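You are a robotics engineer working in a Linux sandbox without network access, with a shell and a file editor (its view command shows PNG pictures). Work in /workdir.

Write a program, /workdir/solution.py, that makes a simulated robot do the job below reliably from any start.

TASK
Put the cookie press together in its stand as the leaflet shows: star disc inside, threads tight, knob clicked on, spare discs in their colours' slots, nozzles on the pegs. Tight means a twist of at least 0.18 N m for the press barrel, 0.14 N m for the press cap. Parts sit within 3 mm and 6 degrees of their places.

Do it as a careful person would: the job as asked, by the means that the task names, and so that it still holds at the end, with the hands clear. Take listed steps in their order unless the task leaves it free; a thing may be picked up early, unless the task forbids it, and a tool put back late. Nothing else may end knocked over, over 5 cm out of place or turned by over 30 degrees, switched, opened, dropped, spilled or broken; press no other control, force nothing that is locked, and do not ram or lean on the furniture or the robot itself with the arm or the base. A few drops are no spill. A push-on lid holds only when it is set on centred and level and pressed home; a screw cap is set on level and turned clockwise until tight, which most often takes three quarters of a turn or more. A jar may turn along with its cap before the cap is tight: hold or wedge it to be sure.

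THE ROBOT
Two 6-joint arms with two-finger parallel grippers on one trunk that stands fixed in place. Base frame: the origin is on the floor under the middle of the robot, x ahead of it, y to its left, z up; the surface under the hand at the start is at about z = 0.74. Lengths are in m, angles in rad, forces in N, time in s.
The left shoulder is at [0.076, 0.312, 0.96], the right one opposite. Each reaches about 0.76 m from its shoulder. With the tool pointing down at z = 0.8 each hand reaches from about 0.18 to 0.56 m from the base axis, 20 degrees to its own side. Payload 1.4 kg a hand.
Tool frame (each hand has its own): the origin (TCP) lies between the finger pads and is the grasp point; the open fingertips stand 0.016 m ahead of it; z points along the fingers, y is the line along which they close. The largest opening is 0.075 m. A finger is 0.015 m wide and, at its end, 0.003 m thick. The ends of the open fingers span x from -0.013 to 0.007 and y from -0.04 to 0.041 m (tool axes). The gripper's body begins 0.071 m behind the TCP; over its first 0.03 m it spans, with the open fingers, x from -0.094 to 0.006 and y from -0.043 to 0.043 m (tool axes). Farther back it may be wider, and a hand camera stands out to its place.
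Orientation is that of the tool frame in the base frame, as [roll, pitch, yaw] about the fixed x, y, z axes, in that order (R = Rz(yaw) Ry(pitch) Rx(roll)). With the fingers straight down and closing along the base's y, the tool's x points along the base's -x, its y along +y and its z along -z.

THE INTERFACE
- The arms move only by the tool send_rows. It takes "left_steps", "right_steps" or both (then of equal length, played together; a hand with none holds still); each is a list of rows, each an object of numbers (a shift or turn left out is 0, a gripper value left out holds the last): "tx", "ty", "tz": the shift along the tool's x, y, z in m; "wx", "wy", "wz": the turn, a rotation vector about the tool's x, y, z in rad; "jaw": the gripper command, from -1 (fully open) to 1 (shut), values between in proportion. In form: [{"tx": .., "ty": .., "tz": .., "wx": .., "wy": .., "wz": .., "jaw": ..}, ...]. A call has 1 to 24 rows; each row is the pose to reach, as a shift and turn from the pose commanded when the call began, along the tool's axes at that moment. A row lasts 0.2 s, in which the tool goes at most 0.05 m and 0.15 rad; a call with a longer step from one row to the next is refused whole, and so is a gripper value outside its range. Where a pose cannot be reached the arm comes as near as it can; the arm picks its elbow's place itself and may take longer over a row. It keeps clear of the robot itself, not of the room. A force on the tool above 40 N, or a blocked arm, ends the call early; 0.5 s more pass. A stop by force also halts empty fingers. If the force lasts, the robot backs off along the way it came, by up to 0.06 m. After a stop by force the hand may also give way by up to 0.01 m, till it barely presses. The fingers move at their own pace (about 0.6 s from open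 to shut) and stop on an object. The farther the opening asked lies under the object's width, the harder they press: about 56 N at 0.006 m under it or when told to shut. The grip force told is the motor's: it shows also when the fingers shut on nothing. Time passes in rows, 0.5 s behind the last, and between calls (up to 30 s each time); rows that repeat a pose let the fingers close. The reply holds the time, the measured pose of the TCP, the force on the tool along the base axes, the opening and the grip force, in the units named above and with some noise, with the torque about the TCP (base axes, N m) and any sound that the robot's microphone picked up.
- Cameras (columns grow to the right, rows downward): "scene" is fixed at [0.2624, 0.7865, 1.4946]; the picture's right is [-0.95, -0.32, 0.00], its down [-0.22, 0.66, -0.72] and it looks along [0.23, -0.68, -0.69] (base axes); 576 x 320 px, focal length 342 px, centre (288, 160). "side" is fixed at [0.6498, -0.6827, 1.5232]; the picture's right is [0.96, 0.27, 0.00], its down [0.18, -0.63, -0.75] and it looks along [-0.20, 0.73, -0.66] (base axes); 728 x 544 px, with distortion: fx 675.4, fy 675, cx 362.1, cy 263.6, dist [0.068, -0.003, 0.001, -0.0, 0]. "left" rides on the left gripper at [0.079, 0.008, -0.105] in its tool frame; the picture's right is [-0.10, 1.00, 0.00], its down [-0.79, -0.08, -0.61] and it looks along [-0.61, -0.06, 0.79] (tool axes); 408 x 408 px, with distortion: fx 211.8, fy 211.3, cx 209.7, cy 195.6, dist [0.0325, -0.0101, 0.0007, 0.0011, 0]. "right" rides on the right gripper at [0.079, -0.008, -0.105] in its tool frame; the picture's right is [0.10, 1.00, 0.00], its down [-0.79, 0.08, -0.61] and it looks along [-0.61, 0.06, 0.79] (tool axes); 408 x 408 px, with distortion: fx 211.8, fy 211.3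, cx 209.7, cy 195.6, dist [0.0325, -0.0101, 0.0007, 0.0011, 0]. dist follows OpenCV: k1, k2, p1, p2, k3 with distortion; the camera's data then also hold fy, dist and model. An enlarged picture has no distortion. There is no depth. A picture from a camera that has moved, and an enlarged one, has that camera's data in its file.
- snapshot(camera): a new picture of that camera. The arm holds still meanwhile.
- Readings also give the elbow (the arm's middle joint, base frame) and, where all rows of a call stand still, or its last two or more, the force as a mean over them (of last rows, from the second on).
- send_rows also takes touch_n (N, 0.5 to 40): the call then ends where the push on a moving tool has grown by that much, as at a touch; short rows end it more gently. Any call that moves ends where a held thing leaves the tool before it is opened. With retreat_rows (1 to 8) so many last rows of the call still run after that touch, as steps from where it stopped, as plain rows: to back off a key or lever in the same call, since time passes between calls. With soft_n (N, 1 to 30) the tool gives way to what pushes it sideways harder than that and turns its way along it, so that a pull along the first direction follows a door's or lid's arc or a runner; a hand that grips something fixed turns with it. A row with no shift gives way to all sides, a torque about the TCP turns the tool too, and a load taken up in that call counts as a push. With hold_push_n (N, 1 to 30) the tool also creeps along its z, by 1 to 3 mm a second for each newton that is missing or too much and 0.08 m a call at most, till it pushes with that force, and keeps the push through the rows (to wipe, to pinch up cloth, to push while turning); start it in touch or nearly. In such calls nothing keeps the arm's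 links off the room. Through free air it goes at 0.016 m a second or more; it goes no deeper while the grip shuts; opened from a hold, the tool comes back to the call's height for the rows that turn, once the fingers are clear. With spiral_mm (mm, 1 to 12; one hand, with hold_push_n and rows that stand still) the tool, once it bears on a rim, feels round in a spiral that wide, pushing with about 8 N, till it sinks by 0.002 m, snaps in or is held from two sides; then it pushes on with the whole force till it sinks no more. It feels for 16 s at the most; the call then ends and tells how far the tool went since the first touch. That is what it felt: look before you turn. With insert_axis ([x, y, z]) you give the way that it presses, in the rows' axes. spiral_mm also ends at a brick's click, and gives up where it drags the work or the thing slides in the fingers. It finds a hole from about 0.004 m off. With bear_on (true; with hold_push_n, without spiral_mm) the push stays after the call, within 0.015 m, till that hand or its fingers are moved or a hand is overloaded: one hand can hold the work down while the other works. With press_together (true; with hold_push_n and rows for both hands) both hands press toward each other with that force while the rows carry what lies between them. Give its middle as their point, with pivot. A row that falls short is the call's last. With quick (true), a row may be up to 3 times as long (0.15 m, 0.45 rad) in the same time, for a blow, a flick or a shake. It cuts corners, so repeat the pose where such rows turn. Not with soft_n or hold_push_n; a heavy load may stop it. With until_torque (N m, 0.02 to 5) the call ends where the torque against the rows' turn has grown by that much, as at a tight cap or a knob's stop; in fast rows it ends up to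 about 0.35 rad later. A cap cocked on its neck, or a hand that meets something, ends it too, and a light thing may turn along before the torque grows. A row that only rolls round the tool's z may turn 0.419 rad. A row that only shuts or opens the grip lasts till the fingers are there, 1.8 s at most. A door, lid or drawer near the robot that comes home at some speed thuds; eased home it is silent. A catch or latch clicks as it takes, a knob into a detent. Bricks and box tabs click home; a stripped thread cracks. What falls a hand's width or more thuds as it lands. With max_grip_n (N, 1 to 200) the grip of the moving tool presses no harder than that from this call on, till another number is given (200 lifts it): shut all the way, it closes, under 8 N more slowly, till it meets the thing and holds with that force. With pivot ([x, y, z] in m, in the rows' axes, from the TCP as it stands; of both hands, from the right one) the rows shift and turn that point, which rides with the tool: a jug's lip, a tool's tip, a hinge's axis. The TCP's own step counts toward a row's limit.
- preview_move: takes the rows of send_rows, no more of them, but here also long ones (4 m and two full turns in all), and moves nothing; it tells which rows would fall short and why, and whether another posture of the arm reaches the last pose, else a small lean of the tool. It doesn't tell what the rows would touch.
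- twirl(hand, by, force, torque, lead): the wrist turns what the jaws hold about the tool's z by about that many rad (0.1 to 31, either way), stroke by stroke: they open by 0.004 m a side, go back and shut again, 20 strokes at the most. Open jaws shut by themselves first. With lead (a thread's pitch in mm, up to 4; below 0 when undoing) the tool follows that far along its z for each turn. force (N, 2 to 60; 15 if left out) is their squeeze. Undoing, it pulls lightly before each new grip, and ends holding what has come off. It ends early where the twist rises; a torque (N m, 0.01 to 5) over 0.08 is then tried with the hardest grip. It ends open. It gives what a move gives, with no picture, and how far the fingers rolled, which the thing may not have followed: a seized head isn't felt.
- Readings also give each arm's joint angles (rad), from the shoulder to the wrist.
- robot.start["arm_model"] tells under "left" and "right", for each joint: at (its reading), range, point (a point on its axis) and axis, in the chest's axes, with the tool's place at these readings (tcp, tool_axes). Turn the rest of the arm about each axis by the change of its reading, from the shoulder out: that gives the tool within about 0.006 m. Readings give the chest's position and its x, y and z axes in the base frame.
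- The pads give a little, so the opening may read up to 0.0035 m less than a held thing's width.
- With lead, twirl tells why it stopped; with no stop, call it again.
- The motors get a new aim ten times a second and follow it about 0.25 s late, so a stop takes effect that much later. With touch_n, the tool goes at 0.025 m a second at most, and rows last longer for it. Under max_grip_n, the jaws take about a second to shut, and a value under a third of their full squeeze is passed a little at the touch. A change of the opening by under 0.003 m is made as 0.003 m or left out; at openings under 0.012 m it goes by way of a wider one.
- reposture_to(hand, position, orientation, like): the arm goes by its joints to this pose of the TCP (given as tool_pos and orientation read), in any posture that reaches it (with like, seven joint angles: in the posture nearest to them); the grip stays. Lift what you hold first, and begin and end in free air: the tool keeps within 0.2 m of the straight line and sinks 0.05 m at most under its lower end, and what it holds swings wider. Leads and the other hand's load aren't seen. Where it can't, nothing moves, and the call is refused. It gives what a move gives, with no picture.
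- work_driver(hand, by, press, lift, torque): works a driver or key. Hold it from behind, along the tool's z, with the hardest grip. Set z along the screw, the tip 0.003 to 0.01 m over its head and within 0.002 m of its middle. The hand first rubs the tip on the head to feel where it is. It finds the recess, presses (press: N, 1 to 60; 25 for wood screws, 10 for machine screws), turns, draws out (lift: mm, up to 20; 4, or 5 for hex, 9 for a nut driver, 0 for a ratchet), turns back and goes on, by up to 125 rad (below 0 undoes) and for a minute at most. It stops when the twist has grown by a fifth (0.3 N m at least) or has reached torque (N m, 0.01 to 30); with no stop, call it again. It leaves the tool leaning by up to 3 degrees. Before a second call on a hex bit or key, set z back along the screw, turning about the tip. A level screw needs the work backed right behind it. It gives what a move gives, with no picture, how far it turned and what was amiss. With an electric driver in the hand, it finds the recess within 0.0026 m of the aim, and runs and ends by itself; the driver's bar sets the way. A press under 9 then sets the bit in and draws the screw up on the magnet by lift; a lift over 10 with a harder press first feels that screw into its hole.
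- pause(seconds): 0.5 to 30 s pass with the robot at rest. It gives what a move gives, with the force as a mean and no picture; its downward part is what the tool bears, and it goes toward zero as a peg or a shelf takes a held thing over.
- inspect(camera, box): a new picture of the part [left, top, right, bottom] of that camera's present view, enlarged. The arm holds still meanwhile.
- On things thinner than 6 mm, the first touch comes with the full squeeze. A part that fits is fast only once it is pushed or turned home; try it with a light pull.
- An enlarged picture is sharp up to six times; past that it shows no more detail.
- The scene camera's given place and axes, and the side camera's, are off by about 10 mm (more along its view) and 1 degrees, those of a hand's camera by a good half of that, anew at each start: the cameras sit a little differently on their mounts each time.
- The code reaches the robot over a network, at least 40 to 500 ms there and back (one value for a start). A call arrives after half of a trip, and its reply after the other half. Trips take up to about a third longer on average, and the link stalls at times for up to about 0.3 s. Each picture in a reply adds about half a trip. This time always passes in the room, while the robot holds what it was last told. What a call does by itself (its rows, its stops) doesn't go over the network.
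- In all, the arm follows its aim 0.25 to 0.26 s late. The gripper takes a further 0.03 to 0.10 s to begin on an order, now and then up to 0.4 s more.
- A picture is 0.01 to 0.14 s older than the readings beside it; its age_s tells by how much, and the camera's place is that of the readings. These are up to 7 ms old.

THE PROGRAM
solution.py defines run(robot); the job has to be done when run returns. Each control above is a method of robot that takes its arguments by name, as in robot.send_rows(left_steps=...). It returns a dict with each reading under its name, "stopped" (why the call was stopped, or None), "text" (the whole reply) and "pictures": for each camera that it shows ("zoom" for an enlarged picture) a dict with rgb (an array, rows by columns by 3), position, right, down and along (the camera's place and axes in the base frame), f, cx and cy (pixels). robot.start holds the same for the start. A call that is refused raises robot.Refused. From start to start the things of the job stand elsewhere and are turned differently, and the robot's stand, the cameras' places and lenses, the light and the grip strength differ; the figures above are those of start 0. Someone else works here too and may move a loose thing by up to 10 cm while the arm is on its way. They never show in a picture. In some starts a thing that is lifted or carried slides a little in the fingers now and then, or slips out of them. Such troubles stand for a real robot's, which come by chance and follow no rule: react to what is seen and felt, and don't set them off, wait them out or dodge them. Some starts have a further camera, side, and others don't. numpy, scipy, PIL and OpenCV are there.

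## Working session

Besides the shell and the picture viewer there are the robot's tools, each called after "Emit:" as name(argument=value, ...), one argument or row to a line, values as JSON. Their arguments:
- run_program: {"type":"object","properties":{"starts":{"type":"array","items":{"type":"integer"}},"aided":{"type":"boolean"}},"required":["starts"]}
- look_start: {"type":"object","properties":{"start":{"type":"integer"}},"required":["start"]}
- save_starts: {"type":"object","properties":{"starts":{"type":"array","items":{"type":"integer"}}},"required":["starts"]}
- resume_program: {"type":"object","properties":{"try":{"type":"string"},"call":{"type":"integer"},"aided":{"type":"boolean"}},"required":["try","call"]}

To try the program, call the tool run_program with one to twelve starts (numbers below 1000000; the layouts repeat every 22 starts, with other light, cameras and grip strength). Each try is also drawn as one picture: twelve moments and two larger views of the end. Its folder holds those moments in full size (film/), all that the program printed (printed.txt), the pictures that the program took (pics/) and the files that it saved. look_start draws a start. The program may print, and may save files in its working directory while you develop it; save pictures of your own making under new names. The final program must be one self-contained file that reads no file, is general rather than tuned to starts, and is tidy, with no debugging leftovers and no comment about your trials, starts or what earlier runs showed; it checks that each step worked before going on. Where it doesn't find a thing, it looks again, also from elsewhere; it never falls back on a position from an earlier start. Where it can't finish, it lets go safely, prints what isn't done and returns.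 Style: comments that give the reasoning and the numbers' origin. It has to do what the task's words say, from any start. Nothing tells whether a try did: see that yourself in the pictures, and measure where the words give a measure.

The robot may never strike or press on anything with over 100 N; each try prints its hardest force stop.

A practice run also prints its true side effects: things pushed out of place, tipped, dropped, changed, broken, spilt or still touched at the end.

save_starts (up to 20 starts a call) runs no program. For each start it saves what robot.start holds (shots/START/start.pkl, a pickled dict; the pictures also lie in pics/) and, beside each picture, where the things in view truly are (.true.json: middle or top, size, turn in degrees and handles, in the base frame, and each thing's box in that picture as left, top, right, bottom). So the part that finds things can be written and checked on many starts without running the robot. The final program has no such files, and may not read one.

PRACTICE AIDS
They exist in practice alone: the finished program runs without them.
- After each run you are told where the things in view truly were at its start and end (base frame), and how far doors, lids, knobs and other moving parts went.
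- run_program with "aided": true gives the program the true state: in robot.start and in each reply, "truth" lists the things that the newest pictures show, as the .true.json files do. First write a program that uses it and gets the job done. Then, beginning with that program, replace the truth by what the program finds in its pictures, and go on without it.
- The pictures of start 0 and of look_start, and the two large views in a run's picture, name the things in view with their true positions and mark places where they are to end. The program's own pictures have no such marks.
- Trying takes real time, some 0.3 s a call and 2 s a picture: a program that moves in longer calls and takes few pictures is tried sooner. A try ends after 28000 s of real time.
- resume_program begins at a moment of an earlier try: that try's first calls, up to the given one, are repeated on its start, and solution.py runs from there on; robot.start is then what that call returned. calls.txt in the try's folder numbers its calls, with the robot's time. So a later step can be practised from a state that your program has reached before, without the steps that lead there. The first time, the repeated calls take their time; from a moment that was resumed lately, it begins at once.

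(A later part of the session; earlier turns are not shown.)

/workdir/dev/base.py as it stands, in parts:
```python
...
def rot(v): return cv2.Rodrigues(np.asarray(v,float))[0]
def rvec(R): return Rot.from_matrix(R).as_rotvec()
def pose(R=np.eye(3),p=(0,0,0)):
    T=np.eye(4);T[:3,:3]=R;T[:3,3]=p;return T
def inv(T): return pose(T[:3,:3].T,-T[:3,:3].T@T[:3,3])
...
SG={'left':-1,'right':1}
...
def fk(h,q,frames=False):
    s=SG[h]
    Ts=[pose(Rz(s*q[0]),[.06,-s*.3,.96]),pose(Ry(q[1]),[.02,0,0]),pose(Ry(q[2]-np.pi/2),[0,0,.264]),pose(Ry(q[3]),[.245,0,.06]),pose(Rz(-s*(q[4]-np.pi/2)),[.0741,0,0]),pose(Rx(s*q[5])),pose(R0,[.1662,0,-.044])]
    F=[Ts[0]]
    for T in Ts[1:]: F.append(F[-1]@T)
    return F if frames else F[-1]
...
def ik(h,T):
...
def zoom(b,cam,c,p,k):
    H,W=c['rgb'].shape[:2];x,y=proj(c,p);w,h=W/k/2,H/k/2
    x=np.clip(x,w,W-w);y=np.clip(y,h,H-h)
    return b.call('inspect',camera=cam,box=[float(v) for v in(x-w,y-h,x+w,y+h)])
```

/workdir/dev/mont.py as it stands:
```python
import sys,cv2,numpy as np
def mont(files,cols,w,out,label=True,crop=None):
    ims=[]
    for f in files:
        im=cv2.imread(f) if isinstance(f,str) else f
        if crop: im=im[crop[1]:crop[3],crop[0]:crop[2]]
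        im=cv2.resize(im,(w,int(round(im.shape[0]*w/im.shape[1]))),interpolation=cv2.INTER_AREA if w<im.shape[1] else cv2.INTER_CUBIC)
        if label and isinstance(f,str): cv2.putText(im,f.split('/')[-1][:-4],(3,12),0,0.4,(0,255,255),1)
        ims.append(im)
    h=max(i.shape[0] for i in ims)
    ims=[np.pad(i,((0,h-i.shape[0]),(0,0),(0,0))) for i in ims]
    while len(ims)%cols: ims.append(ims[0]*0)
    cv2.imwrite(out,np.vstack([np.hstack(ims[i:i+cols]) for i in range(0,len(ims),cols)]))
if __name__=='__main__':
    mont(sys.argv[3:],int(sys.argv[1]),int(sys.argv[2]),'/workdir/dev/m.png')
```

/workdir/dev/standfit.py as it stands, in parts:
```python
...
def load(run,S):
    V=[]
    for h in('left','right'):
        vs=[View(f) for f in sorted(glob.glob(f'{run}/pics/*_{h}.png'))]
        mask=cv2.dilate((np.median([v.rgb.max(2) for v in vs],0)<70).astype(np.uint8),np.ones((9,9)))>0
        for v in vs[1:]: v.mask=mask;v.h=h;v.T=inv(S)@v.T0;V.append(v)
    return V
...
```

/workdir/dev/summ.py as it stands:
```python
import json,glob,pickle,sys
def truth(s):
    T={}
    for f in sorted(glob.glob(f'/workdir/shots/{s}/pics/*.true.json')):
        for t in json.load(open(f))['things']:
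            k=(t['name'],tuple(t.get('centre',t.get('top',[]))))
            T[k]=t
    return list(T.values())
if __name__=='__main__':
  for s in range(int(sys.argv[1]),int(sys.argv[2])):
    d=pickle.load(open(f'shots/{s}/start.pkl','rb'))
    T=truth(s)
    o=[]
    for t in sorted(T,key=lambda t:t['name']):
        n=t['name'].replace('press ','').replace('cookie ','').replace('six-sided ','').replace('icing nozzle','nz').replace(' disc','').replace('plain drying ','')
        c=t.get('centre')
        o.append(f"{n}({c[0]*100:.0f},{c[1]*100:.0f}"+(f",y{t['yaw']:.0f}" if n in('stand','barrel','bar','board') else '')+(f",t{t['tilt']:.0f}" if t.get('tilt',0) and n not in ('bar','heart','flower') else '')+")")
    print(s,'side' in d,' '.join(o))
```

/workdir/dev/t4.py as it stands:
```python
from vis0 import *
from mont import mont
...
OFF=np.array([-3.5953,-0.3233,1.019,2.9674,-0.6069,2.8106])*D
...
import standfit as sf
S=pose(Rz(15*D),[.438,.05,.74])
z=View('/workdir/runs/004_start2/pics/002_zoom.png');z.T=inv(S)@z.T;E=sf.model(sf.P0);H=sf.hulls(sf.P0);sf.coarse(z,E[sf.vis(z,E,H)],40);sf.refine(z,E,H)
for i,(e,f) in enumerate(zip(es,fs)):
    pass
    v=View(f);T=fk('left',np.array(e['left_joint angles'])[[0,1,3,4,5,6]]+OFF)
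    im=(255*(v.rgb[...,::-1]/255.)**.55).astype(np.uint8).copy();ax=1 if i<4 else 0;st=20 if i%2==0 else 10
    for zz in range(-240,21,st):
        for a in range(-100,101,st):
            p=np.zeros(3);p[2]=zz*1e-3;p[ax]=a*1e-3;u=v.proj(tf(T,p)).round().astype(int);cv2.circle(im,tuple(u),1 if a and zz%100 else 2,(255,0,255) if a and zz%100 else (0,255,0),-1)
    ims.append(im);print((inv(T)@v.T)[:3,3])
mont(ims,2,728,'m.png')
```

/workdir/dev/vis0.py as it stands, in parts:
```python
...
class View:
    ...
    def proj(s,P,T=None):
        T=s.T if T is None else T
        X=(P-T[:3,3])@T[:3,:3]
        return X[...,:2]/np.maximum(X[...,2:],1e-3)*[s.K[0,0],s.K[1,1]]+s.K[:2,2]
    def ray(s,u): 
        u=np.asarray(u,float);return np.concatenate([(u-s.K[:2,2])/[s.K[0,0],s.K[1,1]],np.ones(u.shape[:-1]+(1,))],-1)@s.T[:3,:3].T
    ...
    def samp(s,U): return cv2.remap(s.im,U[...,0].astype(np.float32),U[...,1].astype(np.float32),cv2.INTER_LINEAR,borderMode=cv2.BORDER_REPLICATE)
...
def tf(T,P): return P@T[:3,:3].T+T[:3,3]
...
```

```bash
cd /workdir; cat runs/008*/log.txt; cd dev; sed -i 's/007/008/g; s/if i%3==2: continue/pass/; s/v.T=S@z.T;//; s/ax=1 if i<6/ax=1 if i<4/; s/i%3==0/i%2==0/' t4.py; python3 t4.py
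```

```text
[ 1.3  -0.55  4.36 -0.47 -0.29  0.2 ] [-1.6, 1.5, 1.3] [0.4389 0.0494 0.7837]
[ 1.09 -0.85  5.87 -0.54 -0.39  0.2 ] [-3.2, 3.2, 2.2] [0.4391 0.0492 0.7837]
[ 0.98 -0.84  6.38 -0.47 -0.29  0.2 ] [-1.8, 1.2, 0.9] [0.4389 0.0494 0.7819]
[ 1.37 -1.43  6.48 -0.54 -0.39  0.2 ] [1.8, 0.0, 1.5] [0.4395 0.049  0.7804]
[ 1.56 -1.33  6.79 -0.54 -0.39  0.2 ] [-2.5, 0.5, 0.2] [0.4397 0.0489 0.7785]
[ 2.05 -1.62  6.89 -0.54 -0.39  0.2 ] [-1.7, 1.6, 0.7] [0.4397 0.0488 0.7765]
[ 2.74 -1.41  7.2  -0.67 -0.57  0.2 ] [-3.3, 2.8, 1.6] [0.4411 0.0491 0.7752]
[ 2.33 -2.    8.81 -0.67 -0.57  0.2 ] [0.3, -0.7, 2.0] [0.4407 0.0482 0.7742]
[ 2.02 -2.1  10.51 -0.67 -0.57  0.09] [-2.5, 2.1, 2.9] [0.4404 0.0479 0.7742]
[ 2.51 -1.59 12.32 -0.67 -0.57  0.2 ] [-5.0, 3.4, 4.1] [0.4407 0.0482 0.7742]
[ 2.2  -2.29 14.33 -0.67 -0.57  0.09] [-1.4, 1.5, 4.0] [0.4408 0.0476 0.7742]
[ 2.1  -2.38 16.23 -0.67 -0.57  0.09] [-0.8, 1.1, 4.5] [0.4408 0.0476 0.7742]
[ 2.09 -2.47 18.04 -0.58 -0.64  0.1 ] [-2.2, 1.7, 5.7] [0.4406 0.0477 0.7737]
[ 2.08 -2.47 19.85 -0.58 -0.64  0.1 ] [-1.9, 1.1, 6.7] [0.4406 0.0477 0.7737]
[ 2.07 -2.46 21.65 -0.58 -0.64  0.1 ] [-1.0, 1.5, 7.5] [0.4406 0.0477 0.7737]
[ 2.07 -2.46 23.56 -0.58 -0.64  0.1 ] [-2.2, 0.6, 6.7] [0.4406 0.0477 0.7737]
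[ 2.06 -2.55 25.37 -0.58 -0.64  0.1 ] [-1.0, 0.7, 9.2] [0.4406 0.0477 0.7737]
[ 2.35 -2.35 27.38 -0.58 -0.64  0.1 ] [-0.4, -0.7, 9.4] [0.4403 0.0479 0.7728]
[ 2.04 -2.64 29.28 -0.58 -0.64  0.1 ] [-1.1, 2.0, 9.0] [0.4405 0.0478 0.7728]
[ 2.04 -2.54 31.19 -0.52 -0.55  0.1 ] [-1.6, 1.3, 9.6] [0.4404 0.0479 0.7727]
[ 2.63 -1.93 32.8  -0.67 -0.57  0.2 ] [-0.4, 1.1, 11.7] [0.441  0.048  0.7726]
[ 2.03 -8.26 -0.42 -1.22 -0.52  0.05] [2.9, -3.8, 0.5] [0.4324 0.0633 0.775 ] None
[ 2.11 -8.65 -0.42 -1.35 -0.5   0.16] [4.5, -5.2, 0.7] [0.4316 0.0658 0.7755] None
[ 2.28 -9.85 -0.52 -1.42 -0.59  0.04] [2.8, -2.8, 0.4] [0.4308 0.068  0.7749] None
[ 2.96 -8.75 -0.62 -1.26 -0.57  0.05] [2.5, -2.4, -0.4] [0.4303 0.0719 0.775 ] None
[ 2.84 -9.35 -0.52 -1.35 -0.5   0.04] [2.9, -2.8, 0.6] [0.4294 0.074  0.7751] None
[ 2.01 -8.14 -0.72 -1.25 -0.37  0.16] [2.5, -2.3, 1.2] [0.4277 0.0773 0.7751] None
[ 1.59 -7.94 -0.62 -1.18 -0.27  0.16] [2.0, -1.7, -0.2] [0.4259 0.0806 0.7749] None
[ 1.36 -6.84 -0.72 -1.14 -0.23  0.16] [1.6, -2.4, -0.4] [0.4248 0.084  0.7748] None
[ 1.64 -7.34 -0.72 -1.14 -0.23  0.05] [3.3, -2.3, 0.8] [0.4244 0.0869 0.7753] None
[ 1.52 -8.14 -0.82 -1.24 -0.16  0.04] [3.7, -2.3, 0.3] [0.4231 0.0893 0.7752] None
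[-0.6589  0.0013 -0.0109]
[-0.6589  0.0013 -0.0109]
[-0.6597 -0.0005 -0.0103]
[-0.6597 -0.0005 -0.0103]
[-0.0039 -0.652  -0.0005]
[-0.0039 -0.652  -0.0005]
```

View /workdir/dev/m.png

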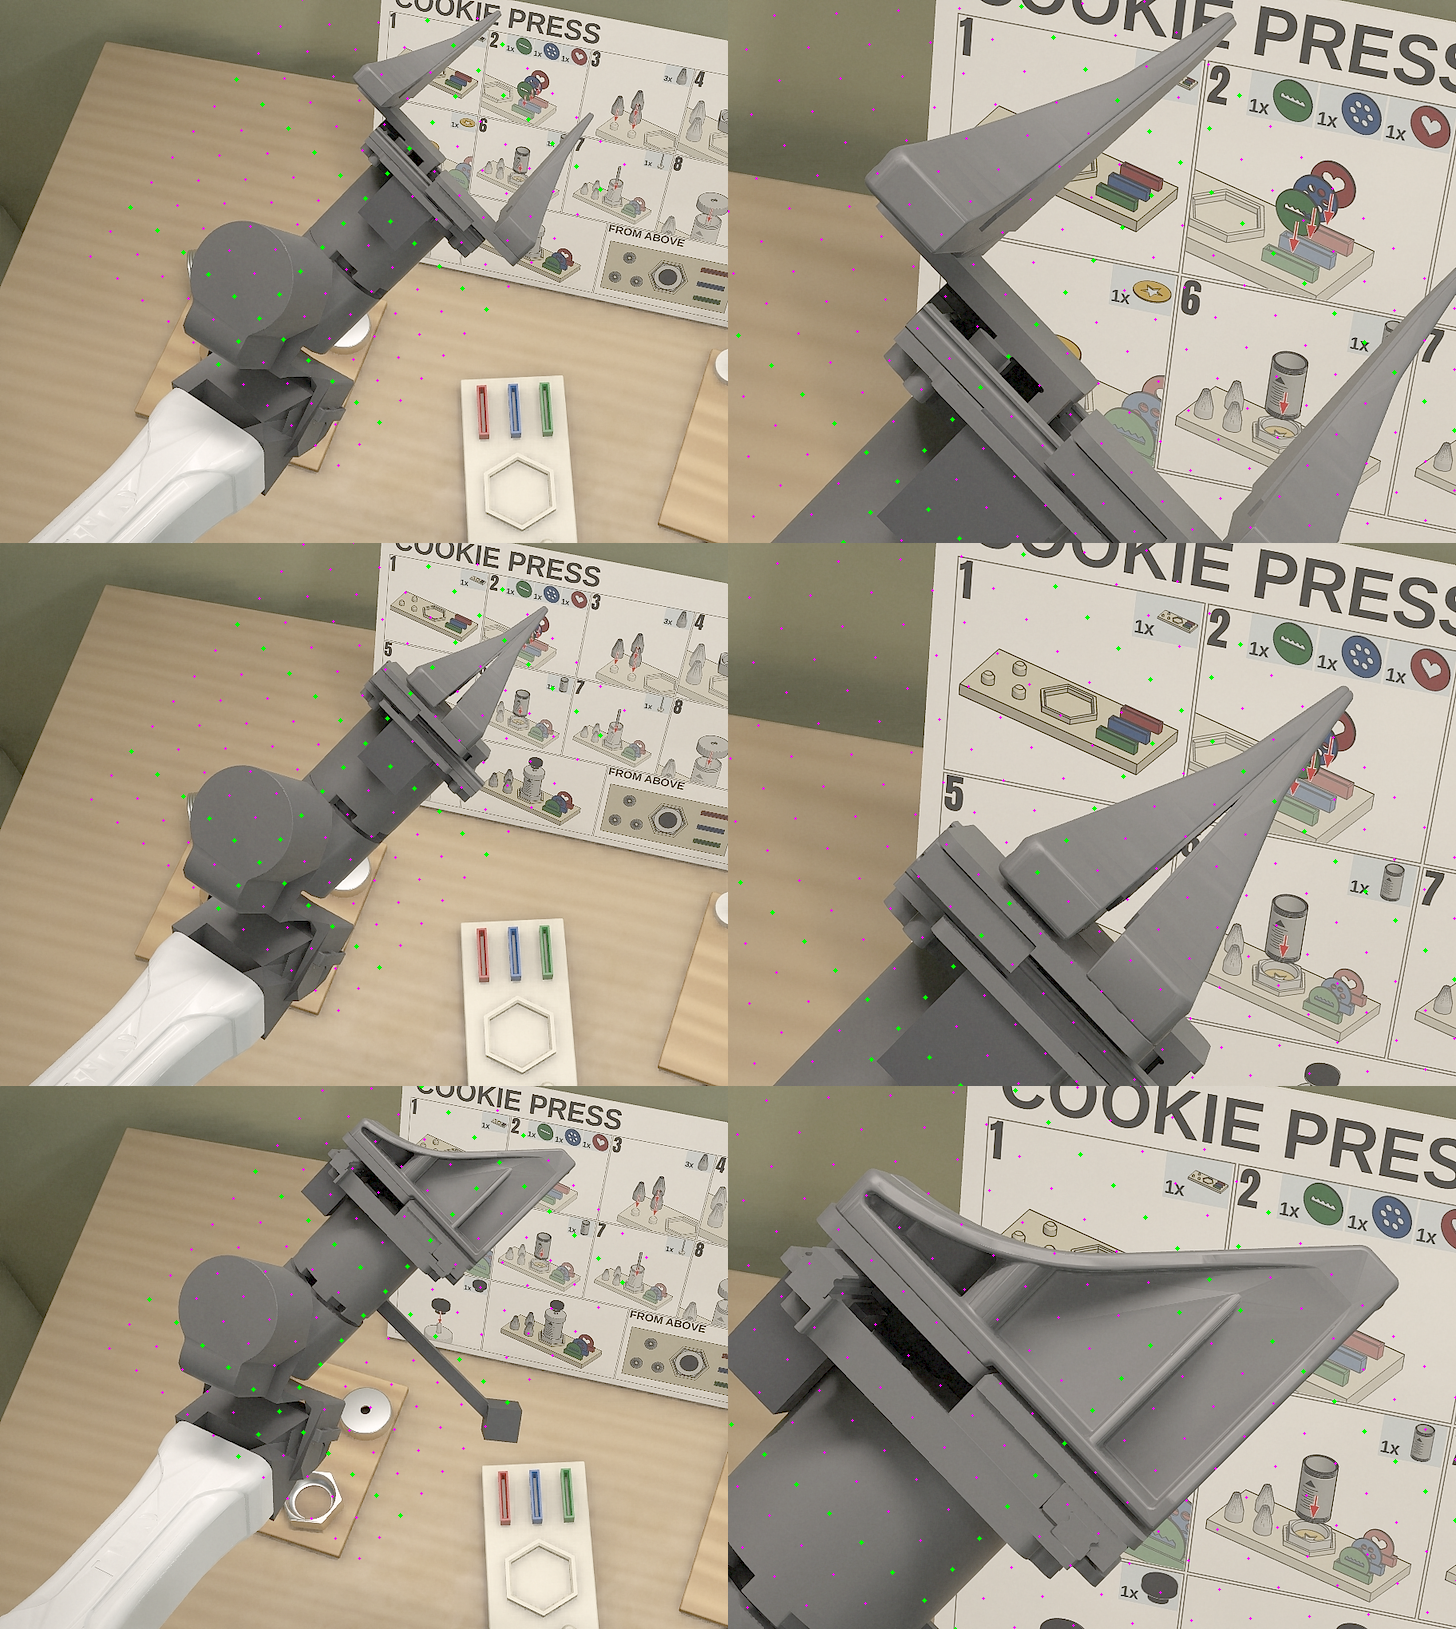

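```bash
cd /workdir/dev; cat > t3.py <<'E'
from vis0 import *
import sys
cams=pickle.load(open('cams6.pkl','rb'));log=pickle.load(open('../runs/006_start2/log.pkl','rb'))
for h in SG:
    Q=[];C=[]
    for n,hh,T0,T in cams:
        if hh!=h: continue
        e=[e for e in log if h in e['pics'] and np.allclose(e['pics'][h]['position'],T0[:3,3])][0];q=np.array(e[h+'_joint angles'])[[0,1,3,4,5,6]]
        X=inv(fk(h,q))@T0;Q.append(q);C.append(T)
        print(n[-13:],q,np.round(((T@inv(X))[:3,3]-e[h+'_tool_pos'])*1000,1),np.round(rvec(T[:3,:3]@T0[:3,:3].T)/D,1))
    for mode in range(3):
        def f(x):
            r=[]
            for q,T in zip(Q,C):
                F=pose(rot(x[12:15]*(mode>1)),x[15:18]*(mode>0))@fk(h,q+x[:6])@X@pose(rot(x[6:9]),x[9:12]);r+=[*rvec(F[:3,:3].T@T[:3,:3])/(.2*D),*((F[:3,3]-T[:3,3])/.001)]
            return np.r_[r,x[:6]/.06,x[6:9]/.01,x[9:12]/.005,x[12:15]/.03,x[15:18]/.02]
        s=least_squares(f,np.zeros(18));r=s.fun[:6*len(Q)].reshape(-1,6)
        print(h,mode,'off',s.x[:6]/D,'cam',s.x[6:9]/D,s.x[9:12]*1e3,'\n base',s.x[12:15]/D,s.x[15:18]*1e3,'rms',np.sqrt((r**2).mean(0))*[.2,.2,.2,1,1,1])
E
python3 t3.py
```

```text
/002_left.png [0.562 0.663 1.473 0.778 1.67  1.145] [10.4  8.4 -6.7] [0.9 3.6 4. ]
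/005_left.png [0.801 0.098 2.072 0.424 1.765 0.037] [  3.2   6.1 -12.2] [0.8 3.8 3.4]
/007_left.png [ 0.852  1.042  0.838  1.306  1.843 -0.312] [ 1.7  9.1 -8. ] [2.1 1.7 4.3]
/013_left.png [0.367 0.571 1.693 0.59  1.354 1.058] [ 8.   2.8 -6.8] [0.4 4.9 3.6]
/016_left.png [ 0.777  0.246  1.852  0.764  1.71  -1.127] [ -4.4  12.7 -12.5] [1.3 3.2 4. ]
/018_left.png [0.602 0.387 1.635 0.803 1.717 0.909] [ 7.7  4.  -8. ] [0.7 3.5 3.5]
/021_left.png [ 0.794  0.148  2.438 -0.136  1.705 -0.953] [  0.    9.  -18.3] [0.7 4.1 3.3]
/026_left.png [0.552 0.396 1.576 0.887 1.635 0.216] [ 1.1  1.9 -7.7] [0.4 3.4 3.7]
/029_left.png [ 0.569  0.166  2.323 -0.031  1.304 -0.55 ] [ -3.9   2.4 -12.6] [0.5 5.3 2.9]
/031_left.png [ 0.429  0.885  0.789  1.365  1.417 -0.024] [-1.6 -0.2 -5.4] [1.3 4.3 3.9]
/033_left.png [0.414 0.578 1.464 0.97  1.463 0.899] [ 6.8  2.1 -5.5] [0.7 4.1 3.8]
/036_left.png [ 0.911  0.518  1.723  0.649  2.005 -0.459] [  2.   11.6 -14. ] [1.1 2.1 3.8]
/039_left.png [ 0.464  0.079  2.129  0.358  1.454 -0.609] [ -4.5   1.2 -12.4] [-0.2  4.7  3.3]
/041_left.png [ 0.902  0.042  2.429 -0.059  2.028  1.258] [ 15.1   9.3 -10.6] [0.4 3.2 2.4]
left 0 off [-1.9946  1.5418 -1.92    3.9526 -0.7909  2.2813] cam [ 0.2045 -0.0351  0.1351] [-6.766  -2.1835  7.0517] 
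 base [0. 0. 0.] [0. 0. 0.] rms [0.2747 0.3536 0.3289 2.0645 3.6131 1.6245]
left 1 off [-0.4787 -0.2213  0.8105  3.1012 -0.3637  3.612 ] cam [ 0.217  -0.0237  0.0792] [-6.2614 -1.8389  6.5637] 
 base [-0.  0.  0.] [14.2125  2.5915  0.3324] rms [0.1783 0.1729 0.1264 0.876  0.5797 0.7826]
left 2 off [-0.8928  0.1022  0.7932  3.0761 -0.567   3.6975] cam [ 0.2021 -0.0078  0.0849] [-6.1583 -1.9076  6.6746] 
 base [ 0.0216 -0.3501 -0.4357] [17.8517  3.7894  0.0968] rms [0.1795 0.1531 0.1323 0.8845 0.5602 0.6732]
103_right.png [ 0.649  0.274  2.251 -0.129  1.328 -0.52 ] [ 11.2 -11.7 -15.3] [-5.7 -0.3  5.5]
110_right.png [0.728 0.63  1.33  0.831 1.688 1.14 ] [ -1.8 -15.2 -12.9] [-5.   2.7  6.9]
118_right.png [ 0.452  1.009  0.749  1.185  1.152 -0.073] [ -3.4 -13.9 -12. ] [-2.3  1.8  6.4]
124_right.png [ 0.904  0.178  2.346 -0.082  1.726 -1.114] [ 14.8  -1.3 -12.1] [-8.8  0.8  3.9]
126_right.png [ 1.098  0.717  1.37   0.885  2.019 -0.841] [ 18.6 -13.8  -4.3] [-7.2  3.2  6.2]
131_right.png [ 0.595  0.468  1.475  0.812  1.234 -0.426] [  7.1 -12.  -11. ] [-3.4  0.4  6.3]
133_right.png [0.342 0.337 2.093 0.18  1.105 0.26 ] [  0.5  -8.1 -13.9] [-3.5  0.   5.6]
right 0 off [-1.1925  2.5705 -4.0979  6.1189  0.0266 -7.8027] cam [0.5294 0.4075 0.0624] [-0.4645 -6.1899  4.4777] 
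 base [0. 0. 0.] [0. 0. 0.] rms [0.6851 0.3193 0.494  2.7618 3.0792 1.1455]
right 1 off [-0.886   1.4397 -1.8647  5.1214  0.1255 -7.5809] cam [0.4352 0.3581 0.0635] [-1.3374 -6.0304  3.4011] 
 base [ 0. -0.  0.] [6.7435 3.4212 1.2013] rms [0.6755 0.2903 0.486  1.4101 2.8819 1.1492]
right 2 off [-0.3736  0.0495 -1.8043  5.0022  0.1858 -7.5638] cam [0.5316 0.472  0.1575] [-1.4587 -6.2227  3.3437] 
 base [-0.8619  1.0675 -0.5068] [ -8.7477 -10.2226  -1.1916] rms [0.6426 0.2778 0.4511 1.3164 2.8147 1.0987]
```

```bash
cd /workdir/dev; cat > t4.py <<'E'
from vis0 import *
from mont import mont
log=pickle.load(open(glob.glob('../runs/008*/log.pkl')[0],'rb'))
OFF=np.array([-0.4787,-0.2213,0.8105,3.1012,-0.3637,3.612 ])*D
es=[e for e in log if 'zoom' in e['pics']];fs=sorted(glob.glob('../runs/008*/pics/*zoom.png'));ims=[]
# tip pixel -> tip point in tool
tips={0:((545,62),[0,0,.016]),2:((547,65),[0,0,.016]),4:((575,79),[.005,0,.016]),3:((622,146),[0,0,.016]),5:((671,195),[.005,0,.016])}
for i in (0,4,3,5):
    e,f=es[i],fs[i];v=View(f);T=pose(p=[.0142,.0026,0])@fk('left',np.array(e['left_joint angles'])[[0,1,3,4,5,6]]+OFF)
    u,p=tips[i];P=tf(T,np.array(p));r=v.ray(u);r/=np.linalg.norm(r);d=v.T[:3,3]+r*((P-v.T[:3,3])@r)-P;print(d);T[:3,3]+=d
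    ax=1 if i<4 else 0
    if i%2==0: k=2.6;z0,z1,a0,a1,st=-280,30,-130,110,20
    else: k=6;z0,z1,a0,a1,st=-110,24,(-105 if ax==0 else -60),(15 if ax==0 else 60),10
    Z,A=np.meshgrid(np.arange(z0,z1,1/k),np.arange(a0,a1,1/k));P=np.zeros(Z.shape+(3,));P[...,2]=Z;P[...,ax]=A
    im=v.samp(v.proj(tf(T,P*1e-3)));im=(255*(im[...,::-1]/255.)**.55).astype(np.uint8).copy()
    for z in range(z0,z1):
        if z%st==0: x=int((z-z0)*k);im[::3,x]=(255,0,255);cv2.putText(im,str(z),(x+1,10),0,.35,(200,0,0))
    for a in range(a0,a1):
        if a%st==0: y=int((a-a0)*k);im[y,::3]=(255,0,255);cv2.putText(im,str(a),(1,y-1),0,.35,(200,0,0))
    ims.append(im)
mont(ims,2,805,'m.png')
mont([ (255*(cv2.imread(f)/255.)**.6).astype(np.uint8) for f in sorted(glob.glob('../runs/007*/pics/*zoom.png'))[2:6:3]],2,612,'m1.png')
E
python3 t4.py
```

```text
[-0.0036 -0.0065 -0.0037]
[-0.0059 -0.0093 -0.0056]
[-0.0034 -0.0071 -0.0035]
[-0.0049 -0.0092 -0.0048]
```

View /workdir/dev/m.png

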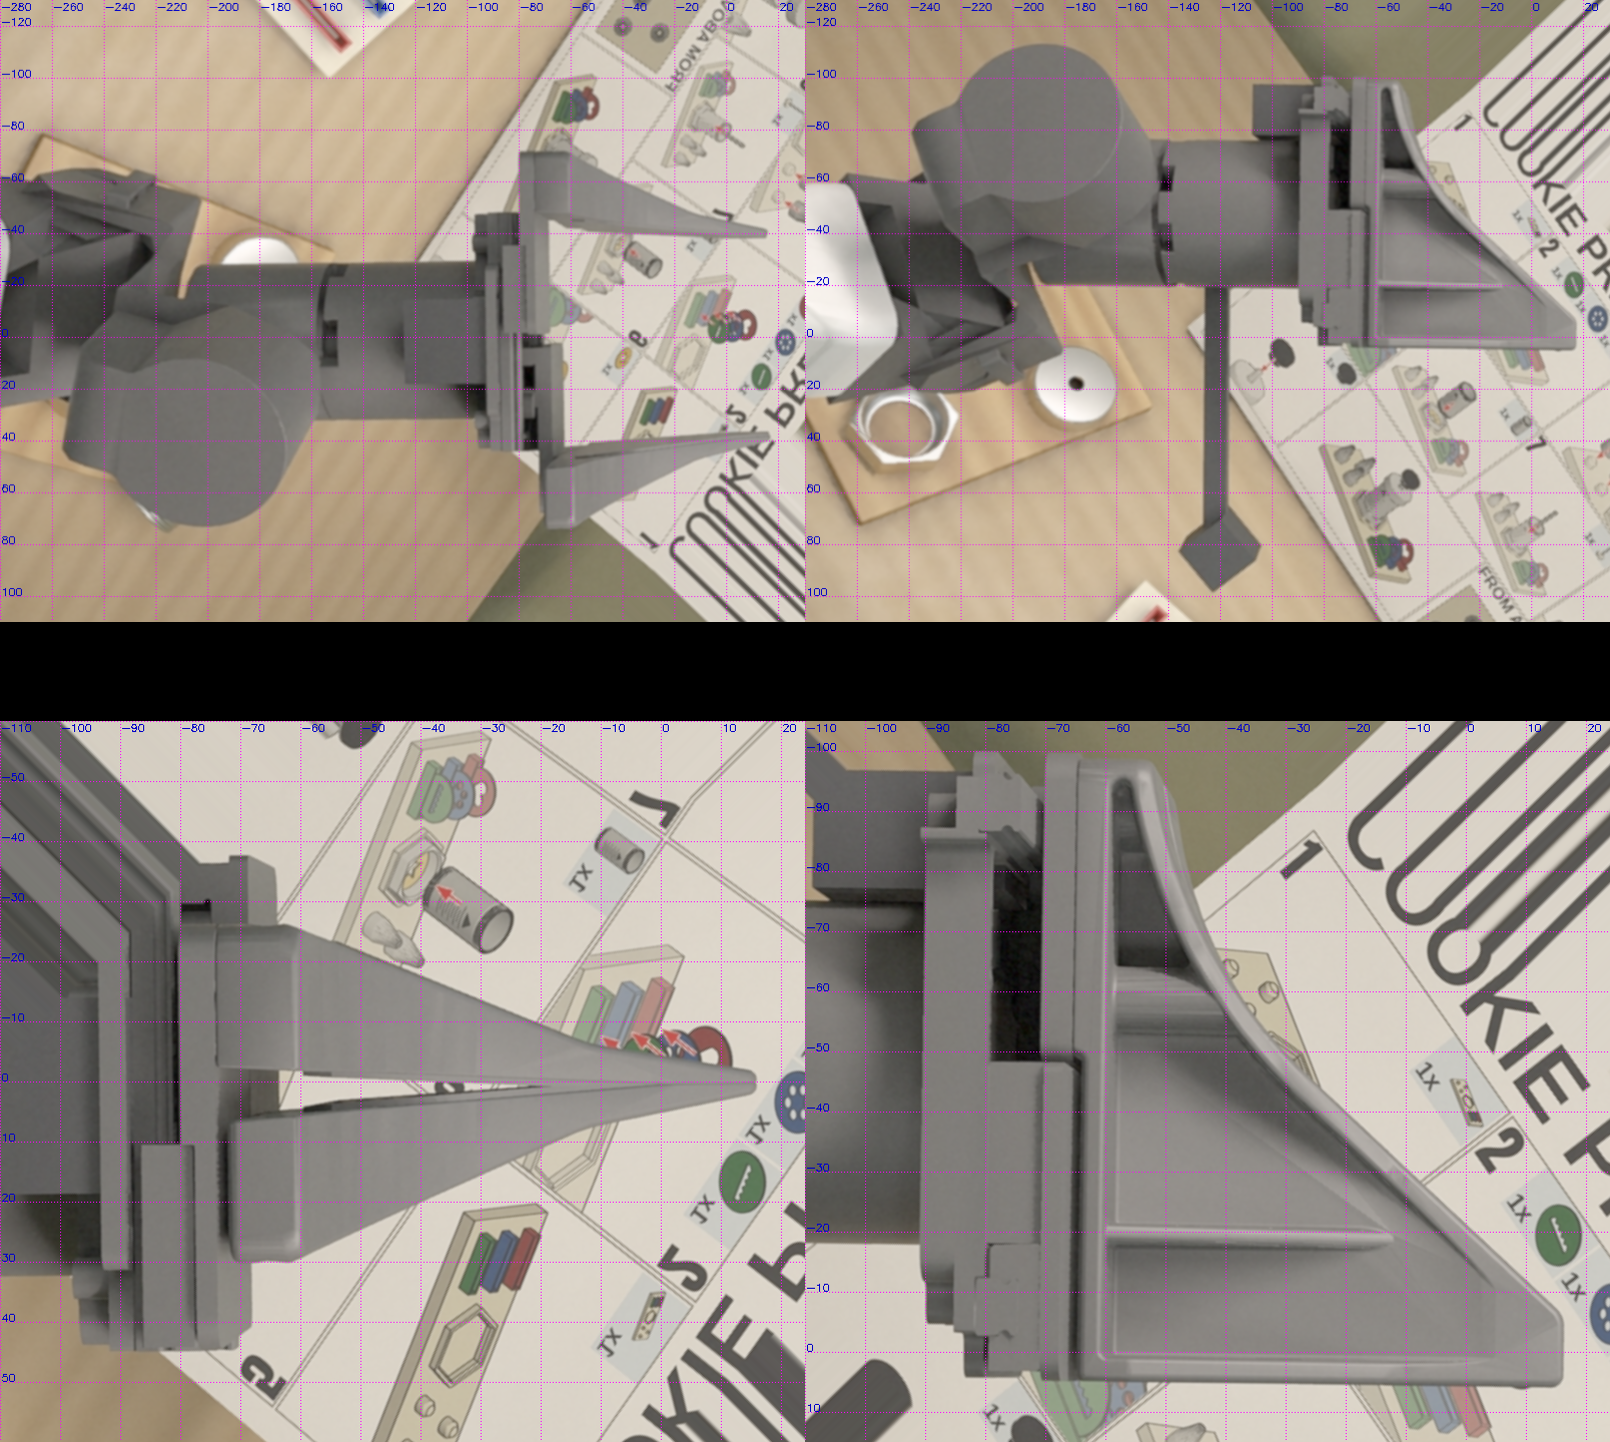

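View /workdir/dev/m1.png

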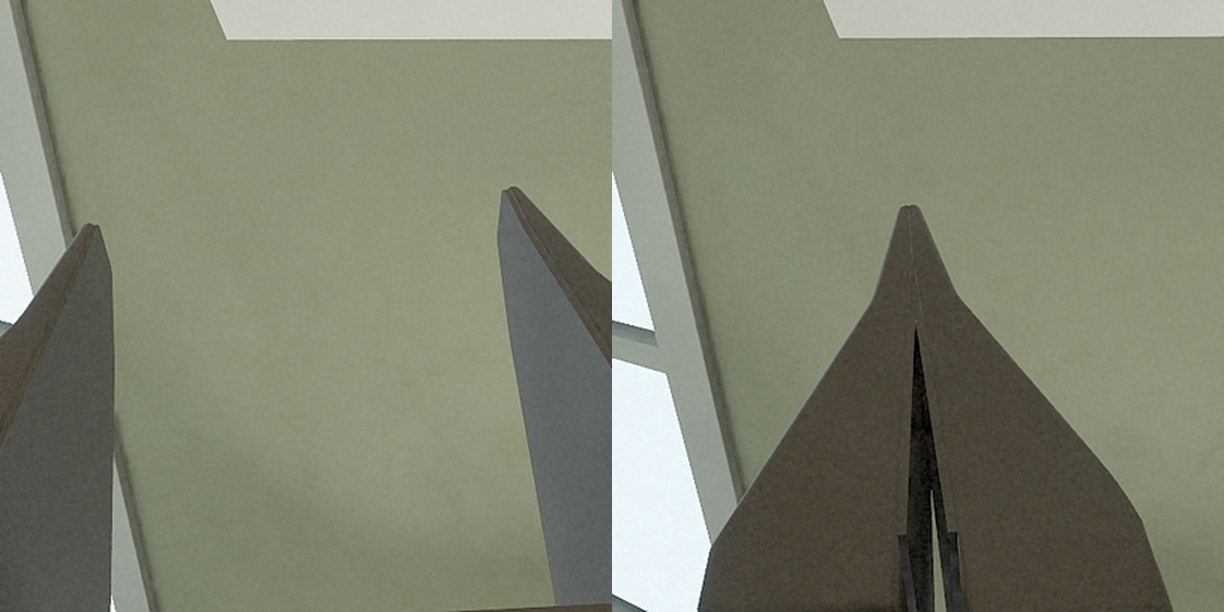

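```bash
cd /workdir/dev
cat > t5.py <<'E'
from vis0 import *
from summ import truth
def jac(h,q):
    T=fk(h,q);return np.array([np.r_[(fk(h,q+d)[:3,3]-T[:3,3]),rvec(fk(h,q+d)[:3,:3]@T[:3,:3].T)]/1e-5 for d in np.eye(6)*1e-5]).T
A=[];B=[]
for r in('006','008'):
    for e in pickle.load(open(glob.glob(f'../runs/{r}*/log.pkl')[0],'rb')):
        if e['call'][0]!='send_rows':continue
        h='left' if 'left_steps' in e['call'][1] else 'right'
        q=np.array(e[h+'_joint angles'])[[0,1,3,4,5,6]];c=ik(h,e['cmd'][h])
        A.append(c-q);B.append(jac(h,q).T@np.r_[e[h+'_wrist_force'],e[h+'_torque']])
A=np.array(A);B=np.array(B)
for j in range(6):
    k=np.polyfit(A[:,j],B[:,j],1);print(j,k,np.std(B[:,j]-np.polyval(k,A[:,j])),np.std(A[:,j])/D)
for s in range(0,40,3):
    d=pickle.load(open(f'../shots/{s}/start.pkl','rb'));T={t['name']:t for t in truth(s)}
    print(s,d['arm_model']['left']['point'][0],T['cookie press stand']['foot_top_z'],T['cookie press stand']['size'],T['press barrel']['size'],[(T[k]['centre'],T[k]['size'],T[k]['yaw']) for k in('cookie press leaflet','slotted drying board') if k in T],d['pictures']['left']['dist'][0],d['pictures']['left']['cx'])
print({t['name'] for s in range(40) for t in truth(s)})
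for s in (3,5,7,13):
    for t in truth(s):
        if t.get('tilt',0) not in(0,90): print(s,{k:v for k,v in t.items() if k!='box'})
E
python3 t5.py
```

```text
0 [-48.7436   0.0005] 0.31157922653804304 0.20783547258897778
1 [-38.6856  -0.0441] 0.8614746550516013 0.8482911183074924
2 [-65.447    0.0846] 0.7349687808198867 0.6156095139985147
3 [-5.3226  0.1267] 0.7188277846169543 0.909718391416641
4 [ 1.4902 -0.0192] 0.13825478642144862 0.3458766534574912
5 [-5.8664  0.0076] 0.07105043210077053 0.3396135511333694
0 [0.06, 0.3, -0.0409] [0.74, 0.772] [0.26, 0.11, 0.032] [0.048, 0.048, 0.085] [] 0.0325 209.7
3 [0.06, 0.3, -0.0409] [0.74, 0.772] [0.26, 0.11, 0.032] [0.048, 0.048, 0.085] [([0.54, -0.172, 0.752], [0.21, 0.21, 0.024], -86.0)] 0.0325 209.7
6 [0.06, 0.3, -0.0409] [0.74, 0.772] [0.26, 0.11, 0.032] [0.048, 0.048, 0.085] [([0.499, -0.124, 0.752], [0.21, 0.21, 0.024], -83.0)] 0.0325 209.7
9 [0.06, 0.3, -0.0409] [0.74, 0.772] [0.26, 0.11, 0.032] [0.048, 0.048, 0.085] [([0.512, -0.231, 0.752], [0.21, 0.21, 0.024], -86.0)] 0.0325 209.7
12 [0.06, 0.3, -0.0409] [0.74, 0.772] [0.26, 0.11, 0.032] [0.048, 0.048, 0.085] [([0.53, -0.252, 0.752], [0.21, 0.21, 0.024], -89.0)] 0.0325 209.7
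15 [0.06, 0.3, -0.0409] [0.74, 0.772] [0.26, 0.11, 0.032] [0.048, 0.048, 0.085] [([0.52, -0.165, 0.752], [0.21, 0.21, 0.024], -80.0)] 0.0325 209.7
18 [0.06, 0.3, -0.0409] [0.74, 0.772] [0.26, 0.11, 0.032] [0.048, 0.048, 0.085] [([0.514, -0.128, 0.752], [0.21, 0.21, 0.024], -95.0)] 0.0325 209.7
21 [0.06, 0.3, -0.0409] [0.74, 0.772] [0.26, 0.11, 0.032] [0.048, 0.048, 0.085] [([0.48, -0.306, 0.752], [0.21, 0.21, 0.024], -85.0)] 0.0325 209.7
24 [0.06, 0.3, -0.0409] [0.74, 0.772] [0.26, 0.11, 0.032] [0.048, 0.048, 0.085] [] 0.0325 209.7
27 [0.06, 0.3, -0.0409] [0.74, 0.772] [0.26, 0.11, 0.032] [0.048, 0.048, 0.085] [([0.482, -0.266, 0.752], [0.21, 0.21, 0.024], -89.0)] 0.0325 209.7
30 [0.06, 0.3, -0.0409] [0.74, 0.772] [0.26, 0.11, 0.032] [0.048, 0.048, 0.085] [([0.568, -0.226, 0.752], [0.21, 0.21, 0.024], -87.0)] 0.0325 209.7
33 [0.06, 0.3, -0.0409] [0.74, 0.772] [0.26, 0.11, 0.032] [0.048, 0.048, 0.085] [] 0.0325 209.7
36 [0.06, 0.3, -0.0409] [0.74, 0.772] [0.26, 0.11, 0.032] [0.048, 0.048, 0.085] [] 0.0325 209.7
39 [0.06, 0.3, -0.0409] [0.74, 0.772] [0.26, 0.11, 0.032] [0.048, 0.048, 0.085] [([0.517, -0.192, 0.752], [0.21, 0.21, 0.024], -89.0)] 0.0325 209.7
{'press barrel', 'press cap', 'slotted drying board', 'cookie press stand', 'star disc', 'press plunger', 'flower disc', 'six-sided press ring', 'striped tea towel', 'heart disc', 'plain drying board', 'bar disc', 'press knob', 'icing nozzle'}
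3 {'name': 'press plunger', 'centre': [0.335, -0.086, 0.753], 'size': [0.041, 0.041, 0.113], 'yaw': 106.0, 'tilt': 99, 'foot_top_z': [0.716, 0.79]}
3 {'name': 'icing nozzle', 'centre': [0.675, 0.384, 0.75], 'size': [0.025, 0.024, 0.042], 'yaw': 128.0, 'tilt': 106, 'foot_top_z': [0.729, 0.771]}
3 {'name': 'press cap', 'centre': [0.575, 0.293, 0.756], 'size': [0.058, 0.058, 0.017], 'yaw': -164.0, 'tilt': 17, 'foot_top_z': [0.74, 0.773]}
5 {'name': 'icing nozzle', 'centre': [0.657, 0.237, 0.75], 'size': [0.025, 0.024, 0.042], 'yaw': -101.0, 'tilt': 106, 'foot_top_z': [0.732, 0.768]}
5 {'name': 'press barrel', 'centre': [0.604, 0.406, 0.773], 'size': [0.048, 0.048, 0.085], 'yaw': 88.0, 'tilt': 103, 'foot_top_z': [0.74, 0.806]}
7 {'name': 'icing nozzle', 'centre': [0.439, 0.513, 0.75], 'size': [0.025, 0.024, 0.042], 'yaw': 167.0, 'tilt': 106, 'foot_top_z': [0.727, 0.772]}
7 {'name': 'press knob', 'centre': [0.429, -0.037, 0.753], 'size': [0.038, 0.038, 0.026], 'yaw': 71.0, 'tilt': 180, 'foot_top_z': [0.74, 0.766]}
13 {'name': 'press plunger', 'centre': [0.328, -0.102, 0.753], 'size': [0.041, 0.041, 0.113], 'yaw': 133.0, 'tilt': 99, 'foot_top_z': [0.721, 0.785]}
13 {'name': 'icing nozzle', 'centre': [0.599, 0.547, 0.75], 'size': [0.025, 0.024, 0.042], 'yaw': 43.0, 'tilt': 106, 'foot_top_z': [0.729, 0.771]}
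13 {'name': 'press barrel', 'centre': [0.515, 0.51, 0.772], 'size': [0.048, 0.048, 0.085], 'yaw': 95.0, 'tilt': 102, 'foot_top_z': [0.74, 0.805]}
13 {'name': 'press cap', 'centre': [0.638, 0.403, 0.757], 'size': [0.058, 0.058, 0.017], 'yaw': 130.0, 'tilt': 19, 'foot_top_z': [0.736, 0.778]}
```

```bash
cd /workdir/dev; cat > t5.py <<'E'
from vis0 import *
def jac(h,q):
    T=fk(h,q);return np.array([np.r_[(fk(h,q+d)[:3,3]-T[:3,3]),rvec(fk(h,q+d)[:3,:3]@T[:3,:3].T)]/1e-5 for d in np.eye(6)*1e-5]).T
for r in('006','008'):
    A=[];B=[];W=np.array([1,1,1,20,20,20])/.7
    for i,e in enumerate(pickle.load(open(glob.glob(f'../runs/{r}*/log.pkl')[0],'rb'))):
        if e['call'][0]!='send_rows':continue
        h='left' if 'left_steps' in e['call'][1] else 'right'
        q=np.array(e[h+'_joint angles'])[[0,1,3,4,5,6]];c=ik(h,e['cmd'][h]);w=np.r_[e[h+'_wrist_force'],e[h+'_torque']]
        A.append(W[:,None]*np.linalg.inv(jac(h,q).T)*(q-c));B.append(W*w)
        if r=='008' and i%2==0: print(((c-q)/D).round(2),w,(jac(h,q).T@w).round(2))
    A=np.vstack(A);B=np.concatenate(B);k=np.linalg.lstsq(A,B)[0];print(k,((B-A@k).reshape(-1,6)/W).std(0),(B.reshape(-1,6)/W).std(0))
E
python3 t5.py
```

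```text
[ 5.7677  7.1871 -1.7242  1.1693  1.7282  2.0622] [2.2835 1.848  0.867  0.0334 0.0352 0.0283] [2.4167 1.9606 0.9118 0.0324 0.0332 0.0352]
[ 0.24 -0.55  0.23 -0.42  0.07  0.2 ] [ 1.6   0.8   0.    0.02 -0.01  0.  ] [-0.43  0.23 -0.19 -0.19  0.16 -0.07]
[ 0.2  -0.44  0.09 -0.56  0.04  0.07] [ 2.6  -1.1   0.6   0.05  0.04  0.04] [-0.15  0.78  0.03  0.19  0.1  -0.04]
[-0.16  0.71 -0.61 -0.36 -0.19  0.41] [-2.6  -0.5  -0.9   0.02  0.    0.05] [ 0.74 -0.43  0.18 -0.09 -0.38  0.02]
[ 0.27  0.7  -0.47  0.65  0.37 -0.29] [-0.4   0.9  -0.5  -0.03  0.02  0.01] [-0.32  0.26  0.33  0.23  0.07 -0.01]
[ 0.04 -0.47 -0.63  0.45  0.08 -0.15] [ 7.   -4.   -0.7   0.04  0.01  0.02] [-0.47 -0.99 -2.17 -1.93  0.19 -0.02]
[ 0.04  0.88 -0.26 -0.    0.08 -0.15] [-3.2   3.2   2.2  -0.01  0.01  0.04] [-0.35 -0.2   0.87  1.15  0.1   0.01]
[ 0.04  0.81  0.02 -0.22  0.08 -0.15] [1.8  0.   1.5  0.02 0.03 0.02] [-0.53 -0.9  -0.73 -0.28  0.18 -0.03]
[ 0.04  0.76  0.17 -0.31  0.08 -0.15] [-1.7   1.6   0.7  -0.01  0.07  0.04] [-0.17  0.16  0.61  0.63 -0.    0.03]
[ 0.04  0.88  0.35 -0.4   0.08 -0.15] [ 0.3  -0.7   2.    0.02  0.05  0.04] [ 0.14 -0.98 -0.59 -0.06 -0.07  0.06]
[ 0.04  1.25  0.57 -0.99  0.08 -0.15] [-5.    3.4   4.1  -0.01  0.04  0.03] [ 0.09 -0.71  0.99  1.6  -0.07  0.04]
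[-0.02  1.63  0.77 -1.45  0.08 -0.15] [-0.8   1.1   4.5  -0.03  0.03 -0.01] [-0.18 -1.79 -0.58  0.43  0.03 -0.03]
[-0.02  1.97  0.95 -2.02  0.08 -0.15] [-1.9   1.1   6.7   0.03  0.1   0.02] [ 0.1  -2.53 -0.7   0.79 -0.07  0.03]
[-0.02  2.37  1.11 -2.58  0.08 -0.15] [-2.2   0.6   6.7   0.03  0.09  0.03] [ 0.36 -2.55 -0.72  0.77 -0.16  0.06]
[-0.02  2.66  1.25 -3.13  0.08 -0.15] [-0.4  -0.7   9.4   0.07  0.13  0.03] [ 0.35 -4.13 -1.94  0.36 -0.14  0.06]
[-0.02  2.97  1.54 -3.79  0.08 -0.15] [-1.6   1.3   9.6   0.04  0.12  0.04] [-0.08 -3.84 -1.34  0.87 -0.01  0.03]
[-0.02  0.01 -0.12 -0.37  0.08 -0.15] [-0.3   0.5  -0.7  -0.03 -0.01 -0.01] [-0.09  0.39  0.29  0.08  0.02 -0.02]
[-0.44 -0.43  0.8   0.75  0.72 -0.51] [ 2.9  -3.8   0.5  -0.04  0.    0.03] [ 0.62 -1.09 -1.62 -1.12 -0.26  0.09]
[-0.49 -0.52  0.94  0.8   0.74 -0.68] [ 2.8  -2.8   0.4  -0.04  0.    0.04] [ 0.27 -0.92 -1.39 -0.96 -0.14  0.07]
[-0.45 -0.56  1.05  0.72  0.71 -0.52] [ 2.9  -2.8   0.6   0.02 -0.01  0.05] [ 0.25 -0.99 -1.45 -0.95 -0.08  0.07]
[-0.41 -0.44  0.72  0.64  0.8  -0.54] [ 2.   -1.7  -0.2  -0.01 -0.01  0.03] [ 0.1  -0.41 -0.86 -0.65 -0.05  0.04]
[-0.32 -0.45  0.83  0.48  0.77 -0.51] [ 3.3  -2.3   0.8   0.01  0.04  0.06] [-0.01 -1.04 -1.5  -0.92 -0.02  0.06]
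[ 0.42  1.15 -0.67  0.46  0.39  0.23] [-4.    3.4   1.2  -0.05 -0.01 -0.08] [-0.16  0.37  1.39  1.26  0.04 -0.09]
[7.9266 2.0484 0.7779 1.4287 3.0223 4.5068] [2.7479 2.2135 3.2743 0.0369 0.0446 0.0266] [2.7981 2.3388 3.4344 0.0419 0.0541 0.0275]
```

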